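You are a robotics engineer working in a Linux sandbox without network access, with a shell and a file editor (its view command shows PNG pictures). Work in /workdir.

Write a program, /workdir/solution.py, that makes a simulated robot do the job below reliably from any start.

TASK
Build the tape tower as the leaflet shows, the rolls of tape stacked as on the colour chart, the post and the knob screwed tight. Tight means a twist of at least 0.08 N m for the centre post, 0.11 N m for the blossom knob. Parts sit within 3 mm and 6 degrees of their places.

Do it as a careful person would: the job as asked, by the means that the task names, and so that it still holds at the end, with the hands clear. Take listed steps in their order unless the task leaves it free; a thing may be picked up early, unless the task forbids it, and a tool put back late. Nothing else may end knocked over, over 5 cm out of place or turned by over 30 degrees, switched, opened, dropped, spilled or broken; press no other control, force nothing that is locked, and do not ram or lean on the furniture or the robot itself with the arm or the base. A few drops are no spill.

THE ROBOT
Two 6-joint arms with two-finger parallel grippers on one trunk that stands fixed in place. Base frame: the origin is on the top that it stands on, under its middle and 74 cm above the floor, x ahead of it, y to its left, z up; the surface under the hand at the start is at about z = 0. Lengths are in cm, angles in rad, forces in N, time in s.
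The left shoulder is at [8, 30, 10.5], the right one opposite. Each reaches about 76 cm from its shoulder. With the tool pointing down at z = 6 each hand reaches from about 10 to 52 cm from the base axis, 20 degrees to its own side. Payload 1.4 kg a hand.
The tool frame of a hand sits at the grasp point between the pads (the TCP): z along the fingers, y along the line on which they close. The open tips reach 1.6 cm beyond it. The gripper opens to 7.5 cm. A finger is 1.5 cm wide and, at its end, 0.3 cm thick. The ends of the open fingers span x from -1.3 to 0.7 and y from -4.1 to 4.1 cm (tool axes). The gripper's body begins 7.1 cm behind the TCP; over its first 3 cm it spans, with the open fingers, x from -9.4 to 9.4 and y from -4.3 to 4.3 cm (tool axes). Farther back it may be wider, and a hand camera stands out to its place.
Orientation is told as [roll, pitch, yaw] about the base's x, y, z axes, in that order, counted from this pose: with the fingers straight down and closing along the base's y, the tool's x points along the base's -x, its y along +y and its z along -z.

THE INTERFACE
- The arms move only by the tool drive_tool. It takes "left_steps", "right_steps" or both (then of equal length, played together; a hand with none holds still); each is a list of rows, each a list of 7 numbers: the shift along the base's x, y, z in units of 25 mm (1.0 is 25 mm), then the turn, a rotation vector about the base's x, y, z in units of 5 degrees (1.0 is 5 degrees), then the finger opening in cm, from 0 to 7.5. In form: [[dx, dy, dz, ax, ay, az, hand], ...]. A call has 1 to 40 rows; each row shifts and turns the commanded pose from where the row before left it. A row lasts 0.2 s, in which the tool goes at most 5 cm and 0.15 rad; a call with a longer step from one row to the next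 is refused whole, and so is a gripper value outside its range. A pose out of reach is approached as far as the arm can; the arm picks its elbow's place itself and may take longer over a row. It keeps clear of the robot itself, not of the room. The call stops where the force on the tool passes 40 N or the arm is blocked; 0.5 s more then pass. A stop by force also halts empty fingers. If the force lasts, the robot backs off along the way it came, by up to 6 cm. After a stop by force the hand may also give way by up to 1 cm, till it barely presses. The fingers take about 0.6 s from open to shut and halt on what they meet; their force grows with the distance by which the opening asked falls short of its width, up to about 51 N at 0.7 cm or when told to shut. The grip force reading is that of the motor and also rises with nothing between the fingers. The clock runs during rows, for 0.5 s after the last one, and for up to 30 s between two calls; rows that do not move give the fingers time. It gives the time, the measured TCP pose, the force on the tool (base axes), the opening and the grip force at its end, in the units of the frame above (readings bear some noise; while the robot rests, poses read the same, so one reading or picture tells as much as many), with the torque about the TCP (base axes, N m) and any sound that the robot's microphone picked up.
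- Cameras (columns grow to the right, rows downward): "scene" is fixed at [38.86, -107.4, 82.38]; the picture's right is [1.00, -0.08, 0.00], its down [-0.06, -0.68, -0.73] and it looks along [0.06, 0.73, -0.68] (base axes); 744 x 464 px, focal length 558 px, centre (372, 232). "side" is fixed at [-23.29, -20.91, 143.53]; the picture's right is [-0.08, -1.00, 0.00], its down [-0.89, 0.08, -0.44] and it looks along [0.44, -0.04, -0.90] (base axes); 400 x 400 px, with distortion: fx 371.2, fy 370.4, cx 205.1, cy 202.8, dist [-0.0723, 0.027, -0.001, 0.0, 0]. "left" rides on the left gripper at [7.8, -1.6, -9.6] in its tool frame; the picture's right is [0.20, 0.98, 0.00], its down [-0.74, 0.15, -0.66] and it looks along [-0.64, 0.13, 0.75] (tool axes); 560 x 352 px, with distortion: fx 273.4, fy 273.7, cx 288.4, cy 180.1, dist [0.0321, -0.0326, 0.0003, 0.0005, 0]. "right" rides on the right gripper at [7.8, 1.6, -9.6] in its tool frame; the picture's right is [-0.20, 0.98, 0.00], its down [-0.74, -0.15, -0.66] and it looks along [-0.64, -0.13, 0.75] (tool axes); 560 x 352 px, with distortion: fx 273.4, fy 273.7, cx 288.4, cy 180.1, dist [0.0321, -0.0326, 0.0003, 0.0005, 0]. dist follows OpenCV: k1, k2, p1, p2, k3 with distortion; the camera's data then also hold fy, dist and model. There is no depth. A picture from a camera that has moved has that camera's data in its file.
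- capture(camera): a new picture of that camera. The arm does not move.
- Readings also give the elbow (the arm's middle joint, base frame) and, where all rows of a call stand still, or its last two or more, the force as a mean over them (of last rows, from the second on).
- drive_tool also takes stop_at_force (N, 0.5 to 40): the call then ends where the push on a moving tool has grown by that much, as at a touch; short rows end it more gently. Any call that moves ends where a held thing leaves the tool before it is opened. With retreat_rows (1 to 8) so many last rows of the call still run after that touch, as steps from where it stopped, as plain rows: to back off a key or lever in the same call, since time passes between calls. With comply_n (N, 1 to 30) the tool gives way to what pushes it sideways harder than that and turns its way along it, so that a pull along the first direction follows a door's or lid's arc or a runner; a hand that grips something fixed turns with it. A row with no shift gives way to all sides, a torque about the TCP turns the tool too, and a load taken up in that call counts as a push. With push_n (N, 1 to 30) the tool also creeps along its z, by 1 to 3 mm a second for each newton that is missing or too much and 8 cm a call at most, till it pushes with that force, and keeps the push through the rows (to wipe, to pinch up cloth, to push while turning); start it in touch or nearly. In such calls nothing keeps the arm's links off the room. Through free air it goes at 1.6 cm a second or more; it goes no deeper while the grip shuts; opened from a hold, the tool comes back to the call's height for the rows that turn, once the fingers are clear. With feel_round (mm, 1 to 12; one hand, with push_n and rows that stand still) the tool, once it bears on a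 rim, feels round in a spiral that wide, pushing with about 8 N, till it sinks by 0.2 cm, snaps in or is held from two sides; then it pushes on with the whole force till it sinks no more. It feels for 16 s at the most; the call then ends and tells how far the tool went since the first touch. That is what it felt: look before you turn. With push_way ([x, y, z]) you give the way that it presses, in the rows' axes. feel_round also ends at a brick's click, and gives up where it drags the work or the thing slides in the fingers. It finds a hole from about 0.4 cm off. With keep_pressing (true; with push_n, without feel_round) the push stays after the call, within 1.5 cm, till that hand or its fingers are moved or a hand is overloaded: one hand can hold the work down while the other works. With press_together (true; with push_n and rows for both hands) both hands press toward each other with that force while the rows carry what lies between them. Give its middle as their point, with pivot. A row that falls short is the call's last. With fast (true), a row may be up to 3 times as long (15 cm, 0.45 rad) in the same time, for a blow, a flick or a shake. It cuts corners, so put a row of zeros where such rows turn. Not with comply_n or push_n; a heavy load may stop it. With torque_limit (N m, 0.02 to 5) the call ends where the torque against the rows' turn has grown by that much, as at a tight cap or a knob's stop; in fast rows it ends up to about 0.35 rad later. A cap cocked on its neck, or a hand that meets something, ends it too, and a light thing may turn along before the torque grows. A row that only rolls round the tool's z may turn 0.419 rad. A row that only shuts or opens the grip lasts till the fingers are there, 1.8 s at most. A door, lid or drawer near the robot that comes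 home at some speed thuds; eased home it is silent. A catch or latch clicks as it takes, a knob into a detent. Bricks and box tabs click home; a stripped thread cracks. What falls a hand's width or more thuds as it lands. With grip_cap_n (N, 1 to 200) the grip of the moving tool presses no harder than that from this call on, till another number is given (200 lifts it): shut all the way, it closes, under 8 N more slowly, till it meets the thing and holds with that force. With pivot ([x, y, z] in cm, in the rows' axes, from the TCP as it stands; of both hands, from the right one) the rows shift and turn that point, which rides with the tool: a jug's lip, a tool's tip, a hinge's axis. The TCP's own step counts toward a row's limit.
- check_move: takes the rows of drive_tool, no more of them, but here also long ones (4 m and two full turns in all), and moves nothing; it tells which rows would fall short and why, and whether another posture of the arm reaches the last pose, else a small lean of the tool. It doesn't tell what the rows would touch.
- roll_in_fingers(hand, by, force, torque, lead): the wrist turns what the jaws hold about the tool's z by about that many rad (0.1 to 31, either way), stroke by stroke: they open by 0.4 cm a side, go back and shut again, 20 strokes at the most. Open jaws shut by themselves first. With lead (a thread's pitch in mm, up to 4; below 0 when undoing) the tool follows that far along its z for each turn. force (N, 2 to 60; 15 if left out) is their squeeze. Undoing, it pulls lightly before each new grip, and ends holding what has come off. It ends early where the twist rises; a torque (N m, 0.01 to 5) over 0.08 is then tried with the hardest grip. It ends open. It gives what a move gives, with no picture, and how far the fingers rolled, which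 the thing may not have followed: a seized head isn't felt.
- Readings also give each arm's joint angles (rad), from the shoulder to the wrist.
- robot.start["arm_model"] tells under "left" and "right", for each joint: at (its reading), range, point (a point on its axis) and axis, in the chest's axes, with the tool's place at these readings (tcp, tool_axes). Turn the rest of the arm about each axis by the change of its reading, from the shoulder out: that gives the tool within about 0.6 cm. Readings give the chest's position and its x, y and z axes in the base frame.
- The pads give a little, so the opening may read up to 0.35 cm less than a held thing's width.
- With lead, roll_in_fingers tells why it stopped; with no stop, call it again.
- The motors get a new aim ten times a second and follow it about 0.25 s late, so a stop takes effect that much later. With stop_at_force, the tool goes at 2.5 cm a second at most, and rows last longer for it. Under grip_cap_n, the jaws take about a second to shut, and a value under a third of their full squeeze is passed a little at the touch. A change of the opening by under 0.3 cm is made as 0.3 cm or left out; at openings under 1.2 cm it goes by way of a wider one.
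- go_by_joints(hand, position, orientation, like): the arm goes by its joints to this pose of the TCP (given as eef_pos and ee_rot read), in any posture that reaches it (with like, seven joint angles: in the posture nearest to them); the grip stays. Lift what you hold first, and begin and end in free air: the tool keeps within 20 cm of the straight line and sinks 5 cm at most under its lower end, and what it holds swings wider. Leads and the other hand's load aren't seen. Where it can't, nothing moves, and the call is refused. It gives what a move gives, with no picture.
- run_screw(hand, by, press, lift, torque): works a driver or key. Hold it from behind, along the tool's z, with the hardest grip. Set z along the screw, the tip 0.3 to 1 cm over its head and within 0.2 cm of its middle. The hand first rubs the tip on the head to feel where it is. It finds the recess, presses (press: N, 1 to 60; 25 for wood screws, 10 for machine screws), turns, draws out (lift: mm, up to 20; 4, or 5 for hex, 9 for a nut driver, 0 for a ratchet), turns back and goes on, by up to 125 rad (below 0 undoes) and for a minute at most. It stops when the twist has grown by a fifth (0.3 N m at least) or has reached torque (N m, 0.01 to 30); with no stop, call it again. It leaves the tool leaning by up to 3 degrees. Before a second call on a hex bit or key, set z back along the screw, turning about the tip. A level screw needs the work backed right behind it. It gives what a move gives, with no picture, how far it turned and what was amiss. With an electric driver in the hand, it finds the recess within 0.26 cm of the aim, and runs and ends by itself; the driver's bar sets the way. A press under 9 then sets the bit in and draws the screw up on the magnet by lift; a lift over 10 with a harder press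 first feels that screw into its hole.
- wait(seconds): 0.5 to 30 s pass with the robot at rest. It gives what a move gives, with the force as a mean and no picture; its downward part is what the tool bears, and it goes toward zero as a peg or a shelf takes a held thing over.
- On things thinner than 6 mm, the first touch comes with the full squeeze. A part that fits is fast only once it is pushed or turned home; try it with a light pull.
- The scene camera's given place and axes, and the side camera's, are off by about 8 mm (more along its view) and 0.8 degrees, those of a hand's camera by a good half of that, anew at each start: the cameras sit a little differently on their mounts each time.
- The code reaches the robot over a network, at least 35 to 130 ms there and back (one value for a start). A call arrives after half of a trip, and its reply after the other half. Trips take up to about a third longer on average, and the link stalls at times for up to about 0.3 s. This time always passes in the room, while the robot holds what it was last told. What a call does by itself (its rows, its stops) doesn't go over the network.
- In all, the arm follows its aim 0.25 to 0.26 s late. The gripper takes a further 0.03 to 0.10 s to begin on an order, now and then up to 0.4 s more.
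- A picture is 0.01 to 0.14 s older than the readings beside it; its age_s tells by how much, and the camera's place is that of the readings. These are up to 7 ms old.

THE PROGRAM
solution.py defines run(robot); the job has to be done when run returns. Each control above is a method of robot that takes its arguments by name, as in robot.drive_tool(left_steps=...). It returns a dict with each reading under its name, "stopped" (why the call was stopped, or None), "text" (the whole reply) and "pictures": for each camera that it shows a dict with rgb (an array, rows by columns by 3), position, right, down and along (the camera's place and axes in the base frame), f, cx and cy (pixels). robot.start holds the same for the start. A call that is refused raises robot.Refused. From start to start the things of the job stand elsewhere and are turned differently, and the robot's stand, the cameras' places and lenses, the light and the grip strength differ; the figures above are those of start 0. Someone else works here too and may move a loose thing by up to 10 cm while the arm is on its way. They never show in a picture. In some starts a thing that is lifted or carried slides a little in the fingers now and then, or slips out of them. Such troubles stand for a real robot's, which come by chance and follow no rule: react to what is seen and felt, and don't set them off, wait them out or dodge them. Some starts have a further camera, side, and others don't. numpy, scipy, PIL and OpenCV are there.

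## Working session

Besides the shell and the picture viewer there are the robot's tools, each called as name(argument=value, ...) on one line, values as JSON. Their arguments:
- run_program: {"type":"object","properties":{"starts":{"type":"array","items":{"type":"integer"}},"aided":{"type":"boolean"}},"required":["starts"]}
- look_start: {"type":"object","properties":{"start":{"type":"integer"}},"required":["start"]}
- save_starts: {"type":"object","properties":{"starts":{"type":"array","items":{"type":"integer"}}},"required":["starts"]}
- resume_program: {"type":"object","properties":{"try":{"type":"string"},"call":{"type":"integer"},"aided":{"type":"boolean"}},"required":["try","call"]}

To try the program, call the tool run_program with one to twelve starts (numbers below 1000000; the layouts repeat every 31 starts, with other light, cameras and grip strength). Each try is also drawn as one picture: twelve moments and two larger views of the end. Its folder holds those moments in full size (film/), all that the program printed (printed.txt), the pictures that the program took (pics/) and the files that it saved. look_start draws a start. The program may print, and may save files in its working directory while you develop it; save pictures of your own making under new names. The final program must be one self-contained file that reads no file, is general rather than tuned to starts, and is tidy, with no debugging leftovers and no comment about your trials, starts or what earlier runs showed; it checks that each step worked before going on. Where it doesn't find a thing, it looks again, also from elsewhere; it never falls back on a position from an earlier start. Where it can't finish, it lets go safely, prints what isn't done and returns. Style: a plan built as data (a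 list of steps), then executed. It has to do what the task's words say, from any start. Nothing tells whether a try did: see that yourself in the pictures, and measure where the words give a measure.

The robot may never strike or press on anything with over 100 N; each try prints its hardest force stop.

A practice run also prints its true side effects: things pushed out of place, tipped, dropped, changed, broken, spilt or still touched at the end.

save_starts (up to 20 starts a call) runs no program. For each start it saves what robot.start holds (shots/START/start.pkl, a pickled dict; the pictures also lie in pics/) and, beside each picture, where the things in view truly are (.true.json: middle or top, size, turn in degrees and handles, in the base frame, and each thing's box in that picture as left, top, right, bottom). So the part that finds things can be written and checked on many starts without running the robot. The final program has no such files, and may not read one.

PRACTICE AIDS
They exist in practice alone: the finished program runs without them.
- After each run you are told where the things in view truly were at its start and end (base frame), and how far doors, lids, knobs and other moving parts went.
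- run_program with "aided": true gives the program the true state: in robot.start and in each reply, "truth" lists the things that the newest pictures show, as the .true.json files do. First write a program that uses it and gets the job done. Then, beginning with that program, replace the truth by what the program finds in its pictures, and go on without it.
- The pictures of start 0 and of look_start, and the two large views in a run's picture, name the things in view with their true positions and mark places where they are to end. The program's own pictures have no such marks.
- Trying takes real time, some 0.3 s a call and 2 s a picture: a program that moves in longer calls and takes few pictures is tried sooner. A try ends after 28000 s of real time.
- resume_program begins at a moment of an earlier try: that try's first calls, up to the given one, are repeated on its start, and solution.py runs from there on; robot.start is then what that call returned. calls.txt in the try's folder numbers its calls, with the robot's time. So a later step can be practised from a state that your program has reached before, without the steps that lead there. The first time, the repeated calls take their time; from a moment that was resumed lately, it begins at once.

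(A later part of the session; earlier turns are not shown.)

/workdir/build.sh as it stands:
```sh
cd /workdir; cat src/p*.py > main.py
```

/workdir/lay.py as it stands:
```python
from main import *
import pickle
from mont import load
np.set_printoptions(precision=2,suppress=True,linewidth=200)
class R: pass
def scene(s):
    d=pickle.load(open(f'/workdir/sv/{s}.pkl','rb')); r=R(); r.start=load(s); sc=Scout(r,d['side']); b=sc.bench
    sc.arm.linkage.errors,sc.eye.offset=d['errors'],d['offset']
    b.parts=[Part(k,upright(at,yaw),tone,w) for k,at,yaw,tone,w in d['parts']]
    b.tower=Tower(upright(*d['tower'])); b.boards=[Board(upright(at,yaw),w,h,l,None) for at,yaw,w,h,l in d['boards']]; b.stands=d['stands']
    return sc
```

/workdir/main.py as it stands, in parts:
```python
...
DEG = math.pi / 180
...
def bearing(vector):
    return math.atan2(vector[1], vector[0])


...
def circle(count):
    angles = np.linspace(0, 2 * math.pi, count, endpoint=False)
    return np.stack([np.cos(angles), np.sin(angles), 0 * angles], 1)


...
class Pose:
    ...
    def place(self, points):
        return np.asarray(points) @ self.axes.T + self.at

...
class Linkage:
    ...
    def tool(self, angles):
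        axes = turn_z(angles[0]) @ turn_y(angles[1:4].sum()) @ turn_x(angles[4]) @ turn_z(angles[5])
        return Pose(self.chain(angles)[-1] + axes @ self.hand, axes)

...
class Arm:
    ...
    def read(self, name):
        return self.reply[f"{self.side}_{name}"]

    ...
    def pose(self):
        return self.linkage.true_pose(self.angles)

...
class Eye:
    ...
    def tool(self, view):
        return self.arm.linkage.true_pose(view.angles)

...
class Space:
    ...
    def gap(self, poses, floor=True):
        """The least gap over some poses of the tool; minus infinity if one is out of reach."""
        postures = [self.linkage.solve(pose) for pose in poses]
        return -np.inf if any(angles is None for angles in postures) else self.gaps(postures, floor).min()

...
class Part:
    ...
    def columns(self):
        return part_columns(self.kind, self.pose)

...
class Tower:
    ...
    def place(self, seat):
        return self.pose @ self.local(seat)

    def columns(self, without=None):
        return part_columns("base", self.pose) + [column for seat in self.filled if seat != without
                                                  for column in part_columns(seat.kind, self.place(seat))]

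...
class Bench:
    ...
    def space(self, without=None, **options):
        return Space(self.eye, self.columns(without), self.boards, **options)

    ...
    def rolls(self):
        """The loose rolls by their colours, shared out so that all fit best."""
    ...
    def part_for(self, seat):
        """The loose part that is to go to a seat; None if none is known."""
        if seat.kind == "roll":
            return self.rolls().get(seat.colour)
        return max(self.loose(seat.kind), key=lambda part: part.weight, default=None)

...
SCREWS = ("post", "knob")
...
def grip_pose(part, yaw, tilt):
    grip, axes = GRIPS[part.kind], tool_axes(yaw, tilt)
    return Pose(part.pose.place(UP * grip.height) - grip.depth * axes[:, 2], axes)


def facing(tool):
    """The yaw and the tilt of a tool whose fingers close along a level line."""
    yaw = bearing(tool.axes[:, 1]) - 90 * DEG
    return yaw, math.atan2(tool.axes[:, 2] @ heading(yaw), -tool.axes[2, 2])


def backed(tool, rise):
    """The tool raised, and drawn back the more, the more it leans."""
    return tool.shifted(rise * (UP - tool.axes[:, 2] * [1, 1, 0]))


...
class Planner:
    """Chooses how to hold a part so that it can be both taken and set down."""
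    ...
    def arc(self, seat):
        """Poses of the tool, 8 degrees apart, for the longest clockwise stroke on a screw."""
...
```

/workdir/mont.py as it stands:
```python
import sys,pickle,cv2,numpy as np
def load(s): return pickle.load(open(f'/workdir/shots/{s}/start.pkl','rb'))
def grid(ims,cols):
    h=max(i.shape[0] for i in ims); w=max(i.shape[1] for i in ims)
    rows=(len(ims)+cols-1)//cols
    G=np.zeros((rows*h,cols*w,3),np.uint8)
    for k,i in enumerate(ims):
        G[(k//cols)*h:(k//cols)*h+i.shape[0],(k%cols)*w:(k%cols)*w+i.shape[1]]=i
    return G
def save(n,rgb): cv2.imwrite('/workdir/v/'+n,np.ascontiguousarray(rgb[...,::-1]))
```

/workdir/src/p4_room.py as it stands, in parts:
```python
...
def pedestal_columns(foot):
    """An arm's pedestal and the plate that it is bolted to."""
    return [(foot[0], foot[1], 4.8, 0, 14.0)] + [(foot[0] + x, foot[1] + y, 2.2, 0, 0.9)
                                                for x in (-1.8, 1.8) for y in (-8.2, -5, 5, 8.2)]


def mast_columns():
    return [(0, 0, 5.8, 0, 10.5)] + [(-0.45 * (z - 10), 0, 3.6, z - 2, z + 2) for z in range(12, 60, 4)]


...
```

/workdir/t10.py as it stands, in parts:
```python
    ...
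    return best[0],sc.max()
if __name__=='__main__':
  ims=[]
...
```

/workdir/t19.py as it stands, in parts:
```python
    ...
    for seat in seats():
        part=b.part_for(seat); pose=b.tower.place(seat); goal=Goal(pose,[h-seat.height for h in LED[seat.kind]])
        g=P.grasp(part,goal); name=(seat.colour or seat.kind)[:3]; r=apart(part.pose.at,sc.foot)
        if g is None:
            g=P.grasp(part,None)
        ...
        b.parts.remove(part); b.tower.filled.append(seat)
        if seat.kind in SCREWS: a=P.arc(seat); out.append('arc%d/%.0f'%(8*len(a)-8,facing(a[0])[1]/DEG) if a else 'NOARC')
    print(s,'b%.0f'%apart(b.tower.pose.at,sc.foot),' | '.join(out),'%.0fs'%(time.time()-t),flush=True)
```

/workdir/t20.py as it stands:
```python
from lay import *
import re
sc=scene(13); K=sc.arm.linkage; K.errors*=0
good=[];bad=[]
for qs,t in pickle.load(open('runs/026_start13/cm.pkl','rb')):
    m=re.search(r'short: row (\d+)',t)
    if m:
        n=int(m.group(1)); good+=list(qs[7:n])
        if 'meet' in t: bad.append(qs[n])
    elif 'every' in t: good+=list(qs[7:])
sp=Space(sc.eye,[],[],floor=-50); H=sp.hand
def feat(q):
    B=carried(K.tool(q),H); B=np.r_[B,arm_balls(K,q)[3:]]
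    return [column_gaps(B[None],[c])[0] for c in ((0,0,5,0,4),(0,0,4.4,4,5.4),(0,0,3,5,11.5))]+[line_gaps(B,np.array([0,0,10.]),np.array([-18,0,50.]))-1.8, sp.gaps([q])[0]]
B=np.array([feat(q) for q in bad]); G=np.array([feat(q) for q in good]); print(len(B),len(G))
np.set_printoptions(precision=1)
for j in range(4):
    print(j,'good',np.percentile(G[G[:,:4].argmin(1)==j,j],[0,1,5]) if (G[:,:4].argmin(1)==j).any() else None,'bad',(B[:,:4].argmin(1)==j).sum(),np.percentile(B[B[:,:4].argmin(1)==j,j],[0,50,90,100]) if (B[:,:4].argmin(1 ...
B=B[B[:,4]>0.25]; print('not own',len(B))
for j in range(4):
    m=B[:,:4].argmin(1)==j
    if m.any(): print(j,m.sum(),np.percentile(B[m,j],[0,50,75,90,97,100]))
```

```bash
cd /workdir && export OMP_NUM_THREADS=1; cat >> t20.py <<'E'
for q in bad:
    f=np.array(feat(q))
    if f[4]>0.25 and f[:4].min()>1.0:
        T=K.tool(q); print(f,T.at,'cam',T.place(sc.eye.given.at),(q/DEG).round().astype(int))
E
python3 t20.py | tail -n +11 | sort | awk 'NR%2' | head -24
```

```text
[ 9.   9.   9.  12.4  2.4] [  9.2 -16.5   5. ] cam [  5.4 -14.4  16.8] [ 43 -13 126  80 -16  50]
[1.4 1.6 1.2 1.  9. ] [7.  4.9 5.5] cam [17.8  4.4 12. ] [  86   20   83   81  -19 -101]
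[2.3 2.4 1.6 1.5 8. ] [ 4.6 -8.8  6.2] cam [ 13.5 -14.5  13.2] [ 92 -15 117  70 -15 -63]
[2.9 2.6 1.3 2.5 5.5] [  4.3 -12.2   3.1] cam [ -0.2 -19.5  12.3] [ 91 -11 122  66   1  23]
[3.5 4.  3.5 4.9 3.9] [11.7 -5.4  4. ] cam [  7.5 -17.    6.4] [ 77 -28 138  31  -1  -1]
[4.  2.9 1.8 1.6 9. ] [ 7.6 -1.9  9.2] cam [14.5 -9.9 16.1] [ 86  -1  99  72 -14 -53]
[4.1 3.8 1.2 2.6 6.1] [ 9.4 -9.8  4. ] cam [ 17.1 -13.   13.4] [ 91 -11 120  70  -2 -77]
[4.8 4.6 5.8 1.2 9. ] [ 9.  14.1  5. ] cam [11.  12.2 17.3] [101  51  44  94  27 -70]
[4.9 4.6 1.  1.4 6.5] [  1.3 -12.4   6.2] cam [ -3.  -19.3  15.9] [ 98 -10 114  76   0  29]
[5.1 5.  5.7 7.  2.7] [  3.7 -15.5   5. ] cam [  0.1 -16.1  17.1] [ 72  -1 118  82 -14  36]
[5.4 5.3 6.4 4.7 9. ] [11.9 12.3  4.4] cam [15.   9.6 16.3] [ 95  49  46  94  19 -64]
[5.9 6.  5.1 6.3 2.7] [  4.6 -14.6   5. ] cam [ 14.6 -16.9  12.4] [ 95 -26 127  77 -14 -80]
[6.  6.2 6.2 7.4 2.9] [  7.1 -13.4   5. ] cam [ 11.2 -12.9  16.9] [124 -27 135  74  21 -86]
[6.2 6.8 9.  9.9 2. ] [  2.8 -15.    5. ] cam [  6.1 -14.2  17.1] [146 -24 135  76  24 -74]
[6.8 6.5 4.9 6.3 2.7] [  5.9 -14.8   5. ] cam [ 13.9 -20.1  13.2] [ 95 -26 127  74  -8 -60]
[7.  6.3 5.7 4.7 3.3] [  7.6 -15.9   6.3] cam [ 11.3 -18.9  18. ] [120 -17 126  81  18 -50]
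[7.1 7.6 9.  8.7 0.5] [  2.8 -16.2   5. ] cam [ -8.1 -21.9   7.7] [132 -29 131  83  38  98]
[7.3 7.3 7.1 7.6 2.6] [  6.5 -15.1   5. ] cam [ 15.9 -13.8  13.3] [  94  -27  127   82   -9 -103]
[7.5 6.9 3.5 1.9 9. ] [ 7.6 -9.9 10.3] cam [  7.3 -16.2  21.3] [ 90   3  95  91   2 -12]
[7.6 7.3 7.3 7.  2.7] [ 11.2 -15.2   5. ] cam [ 17.6 -16.   15.9] [ 97 -28 131  77   9 -90]
[7.8 6.9 1.5 1.5 9. ] [13.  -0.1 11. ] cam [14.8 -3.1 23.1] [ 94  23  74  97  20 -52]
[7.8 8.2 9.  9.  2.9] [  5.2 -16.1   5. ] cam [ -3.  -24.6   9.4] [109 -45 136  70  24  51]
[8.1 8.1 8.1 9.3 2.6] [  6.6 -16.1   5. ] cam [ -1.  -18.2  14.8] [ 74 -22 126  77  -1  46]
[8.6 8.8 7.6 8.8 3.9] [  7.  -15.5   6.8] cam [ 16.6 -20.8  13. ] [ 77 -27 123  83 -22 -80]
```

```bash
cd /workdir && export OMP_NUM_THREADS=1; cat > t21.py <<'E'
exec(open('t20.py').read().split('B=np.array([feat')[0])
np.set_printoptions(precision=1); k=0
for qs,t in pickle.load(open('runs/026_start13/cm.pkl','rb')):
    m=re.search(r'short: row (\d+)',t)
    if m and 'meet' in t:
        n=int(m.group(1)); f=np.array(feat(qs[n]))
        if f[4]>0.25 and f[:4].min()>3 and k<7: k+=1; print(n,f,np.array(feat(qs[n+1 if n+1<len(qs) else n])),t[28:190])
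E
python3 t21.py
```

```text
7 [5.1 5.  5.7 7.  2.7] [3.5 3.3 4.1 5.4 2.7]  row 7, 12, 13, 14, 15, 16, 17, 18, 19, 20 (row 7: the arm would meet the robot's body; short by 1.6 cm and 0.052 rad; no clear posture reaches the last pose from
7 [7.3 7.3 7.1 7.6 2.6] [5.6 5.6 5.6 5.7 2.8]  row 7, 8, 16, 17, 18, 19, 20 (row 7: the arm would meet the robot's body; short by 2.1 cm and 0.244 rad; no clear posture reaches the last pose from here)
7 [6.9 6.8 6.8 8.  2.6] [5.2 5.1 5.2 6.4 2.3]  row 7, 15, 16, 17, 18, 19, 20 (row 7: the arm would meet the robot's body; short by 2.1 cm and 0.035 rad; no clear posture reaches the last pose from here)
6 [7.5 7.2 4.9 5.6 4.5] [7.3 7.1 6.8 5.8 1.9]  row 6, 7, 8, 15, 16, 17, 18, 19, 20 (row 6: the arm would meet the robot's body; short by 0.4 cm and 0.052 rad; no clear posture reaches the last pose from here)
6 [8.6 8.8 7.6 8.8 3.9] [ 8.   8.3  9.   8.9 -0.5]  row 6, 7, 8, 9, 10, 11, 12, 13, 14, 15, 16, 17, 18, 19, 20 (row 6: the arm would meet the robot's body; short by 0.7 cm and 0.07 rad; no clear posture reaches th
7 [7.1 7.6 9.  8.7 0.5] [5.6 6.1 6.  7.2 2.7]  row 7, 8, 20 (row 7: the arm would meet the robot's body; short by 2.0 cm and 0.157 rad; no clear posture reaches the last pose from here; it does with the tool 
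7 [7.1 7.4 6.6 7.9 2.5] [5.5 5.7 5.  6.1 3. ]  row 7, 17, 18, 19, 20 (row 7: the arm would meet the robot's body; short by 0.9 cm and 0.017 rad; no clear posture reaches the last pose from here)
```

```bash
cd /workdir && python3 - <<'E'
p='src/p4_room.py'; s=open(p).read()
s=s.replace('''    return [(0, 0, 5.8, 0, 10.5)] + [(-0.45 * (z - 10), 0, 3.6, z - 2, z + 2) for z in range(12, 60, 4)]''','''    foot = [(0, 0, 5.3, 0, 4.2), (0, 0, 4.7, 4.0, 5.6), (0, 0, 3.6, 5.0, 11.8)]
    return foot + [(-0.45 * (z - 10), 0, 2.8, z - 1.5, z + 1.5) for z in range(12, 60, 3)]''')
open(p,'w').write(s)
p='t19.py'; s=open(p).read()
s=s.replace("part=b.part_for(seat); pose","part=b.part_for(seat)\n        if part is None: b.tower.filled.append(seat); continue\n        pose").replace("if seat.kind in SCREWS: a=P.arc(seat); out.append('arc%d/%.0f'%(8*len(a)-8,facing(a[0])[1]/DEG) if a else 'NOARC')","if seat.kind in SCREWS:\n            a=P.arc(seat)\n            if len(a)<27: out.append('arc%d'%(8*len(a)-8))")
open(p,'w').write(s)
E
sh build.sh; export OMP_NUM_THREADS=1 OPENBLAS_NUM_THREADS=1; (python3 t19.py $(seq 5 15) > /tmp/a.txt & python3 t19.py 17 18 21 24 29 > /tmp/b.txt; wait); cat /tmp/a.txt /tmp/b.txt
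cat > top.py <<'E'
from lay import *
import sys
from mont import grid,save
def draw(b,extra=(),k=4):
    im=np.full((100*k,110*k,3),235,np.uint8); y0=b.eye.arm.linkage.foot[1]
    px=lambda p:(int((55+y0-p[1])*k),int((88-p[0])*k))
    for c in sorted(b.columns()+pedestal_columns(b.eye.arm.linkage.foot),key=lambda c:c[4]): cv2.circle(im,px(c),int(c[2]*k),(0,0,0) if c[3]<6 else (150,150,255),1)
    for B in b.boards[:2]:
        h=B.height*math.sin(B.lean); cv2.polylines(im,[np.array([px(B.pose.place([x,y*B.width/2,0])) for x,y in((0,-1),(0,1),(h,1),(h,-1))])],1,(255,0,0))
    for p in b.parts: cv2.putText(im,p.kind[:2],px(p.pose.at),0,.35,(0,120,0))
    for p in extra: cv2.circle(im,px(p),2,(255,0,255),-1)
    return im
if __name__=='__main__': save('a.png',grid([draw(scene(int(s)).bench) for s in sys.argv[1:]],3))
E
python3 top.py 18 9 2
```

```text
5 b23  6s
6 b24  5s
7 b32 pur@66:DRAG 4s
8 b32 kno@62:stage 5s
9 b34 spi@74:DRAG | yel@66:stage 4s
10 b36 pin@62:DRAG 6s
11 b35 bro@66:DRAG 7s
12 b31 whi@63:stage | pin@64:stage 10s
13 b36 gre@69:DRAG 6s
14 b37 tea@63:stage | pla@67:DRAG | arc160 6s
15 b29  6s
17 b21 yel@9:DRAG 7s
18 b35 spi@65:DRAG | red t25 d2.0 c1.5 | yel@76:DRAG | gre@61:DRAG 4s
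21 b24  6s
24 b31  5s
29 b34 pla@69:DRAG 5s
```

View /workdir/v/a.png

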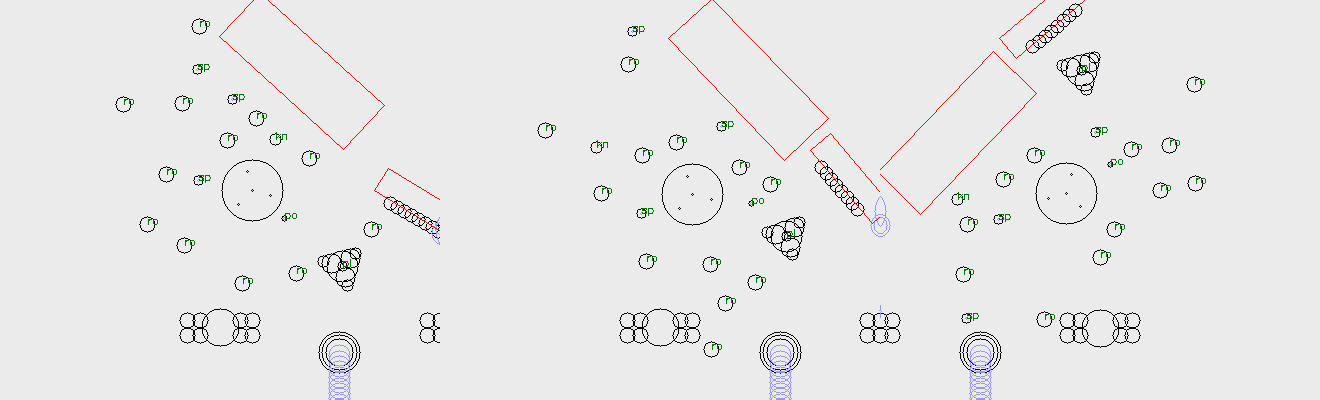

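```bash
cd /workdir && export OMP_NUM_THREADS=1; cat > t22.py <<'E'
from lay import *
sc=scene(17); b=sc.bench; P=Planner(b); part=b.rolls()['yellow']; K=sc.arm.linkage; print(part.pose.at-K.foot,K.errors[:5]/DEG)
sp=b.space(part,opening=6.6); radial=bearing(part.pose.at-K.foot)
for tilt in range(-45,-9,5):
    print(tilt,*['%5.1f/%4.1f'%(sp.gap([g]),sp.gap([backed(g,7.5)])) for spin in range(-75,76,15) for g in [grip_pose(part,radial+spin*DEG,tilt*DEG)]])
E
python3 t22.py
```

```text
[ 7.81 -4.67  0.  ] [-0.38  0.62  2.69 -0.11  0.88]
-45  -3.8/-inf  -3.8/-inf  -3.5/-inf  -3.0/-inf  -2.2/-inf  -1.5/-inf  -2.1/-inf  -2.1/-inf  -2.1/-inf  -2.1/-inf  -2.1/-inf
-40  -3.7/ 1.0  -4.4/-inf  -4.7/-inf  -4.4/-inf  -3.6/-inf  -2.3/-inf  -1.1/-inf  -1.1/-inf  -1.1/-inf  -1.1/-inf  -1.1/ 4.9
-35  -3.4/ 0.9  -4.9/ 1.2  -5.8/ 1.4  -6.0/-inf  -5.3/-inf  -4.0/-inf  -2.1/-inf  -0.1/-inf  -0.5/ 5.7  -0.6/ 6.0  -0.9/ 3.9
-30  -2.8/ 1.0  -5.1/ 0.7  -6.8/ 0.5  -7.6/ 0.7  -7.3/ 1.2  -5.8/ 2.2  -3.6/ 3.6  -1.0/ 5.2   0.2/ 6.2  -0.1/ 6.0  -0.9/ 2.8
-25  -2.0/ 1.3  -5.1/ 0.3  -7.7/-0.4  -9.3/-0.6  -9.4/-0.2  -7.8/ 0.8  -5.1/ 2.4  -2.0/ 4.3   0.2/ 6.4  -0.0/ 4.7  -1.4/ 1.5
-20  -2.8/ 0.1  -4.8/ 0.1  -8.4/-1.4 -11.0/-2.1 -11.6/-2.0  -9.9/-0.9  -6.7/ 1.0  -2.8/ 3.4   0.3/ 6.0   0.1/ 3.2  -2.8/ 0.1
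-15  -4.2/-1.4  -4.1/ 0.2  -8.6/-2.2 -12.5/-3.7 -14.1/-3.9 -12.1/-2.8  -8.1/-0.5  -3.6/ 2.5   0.3/ 4.6  -0.4/ 1.5  -4.2/-1.4
-10  -5.3/-3.1  -3.2/-0.4  -8.5/-2.7 -13.5/-5.2 -16.6/-6.0 -14.2/-4.8  -9.3/-2.0  -4.0/ 1.7   0.3/ 2.6  -2.0/-0.4  -5.3/-3.0
```

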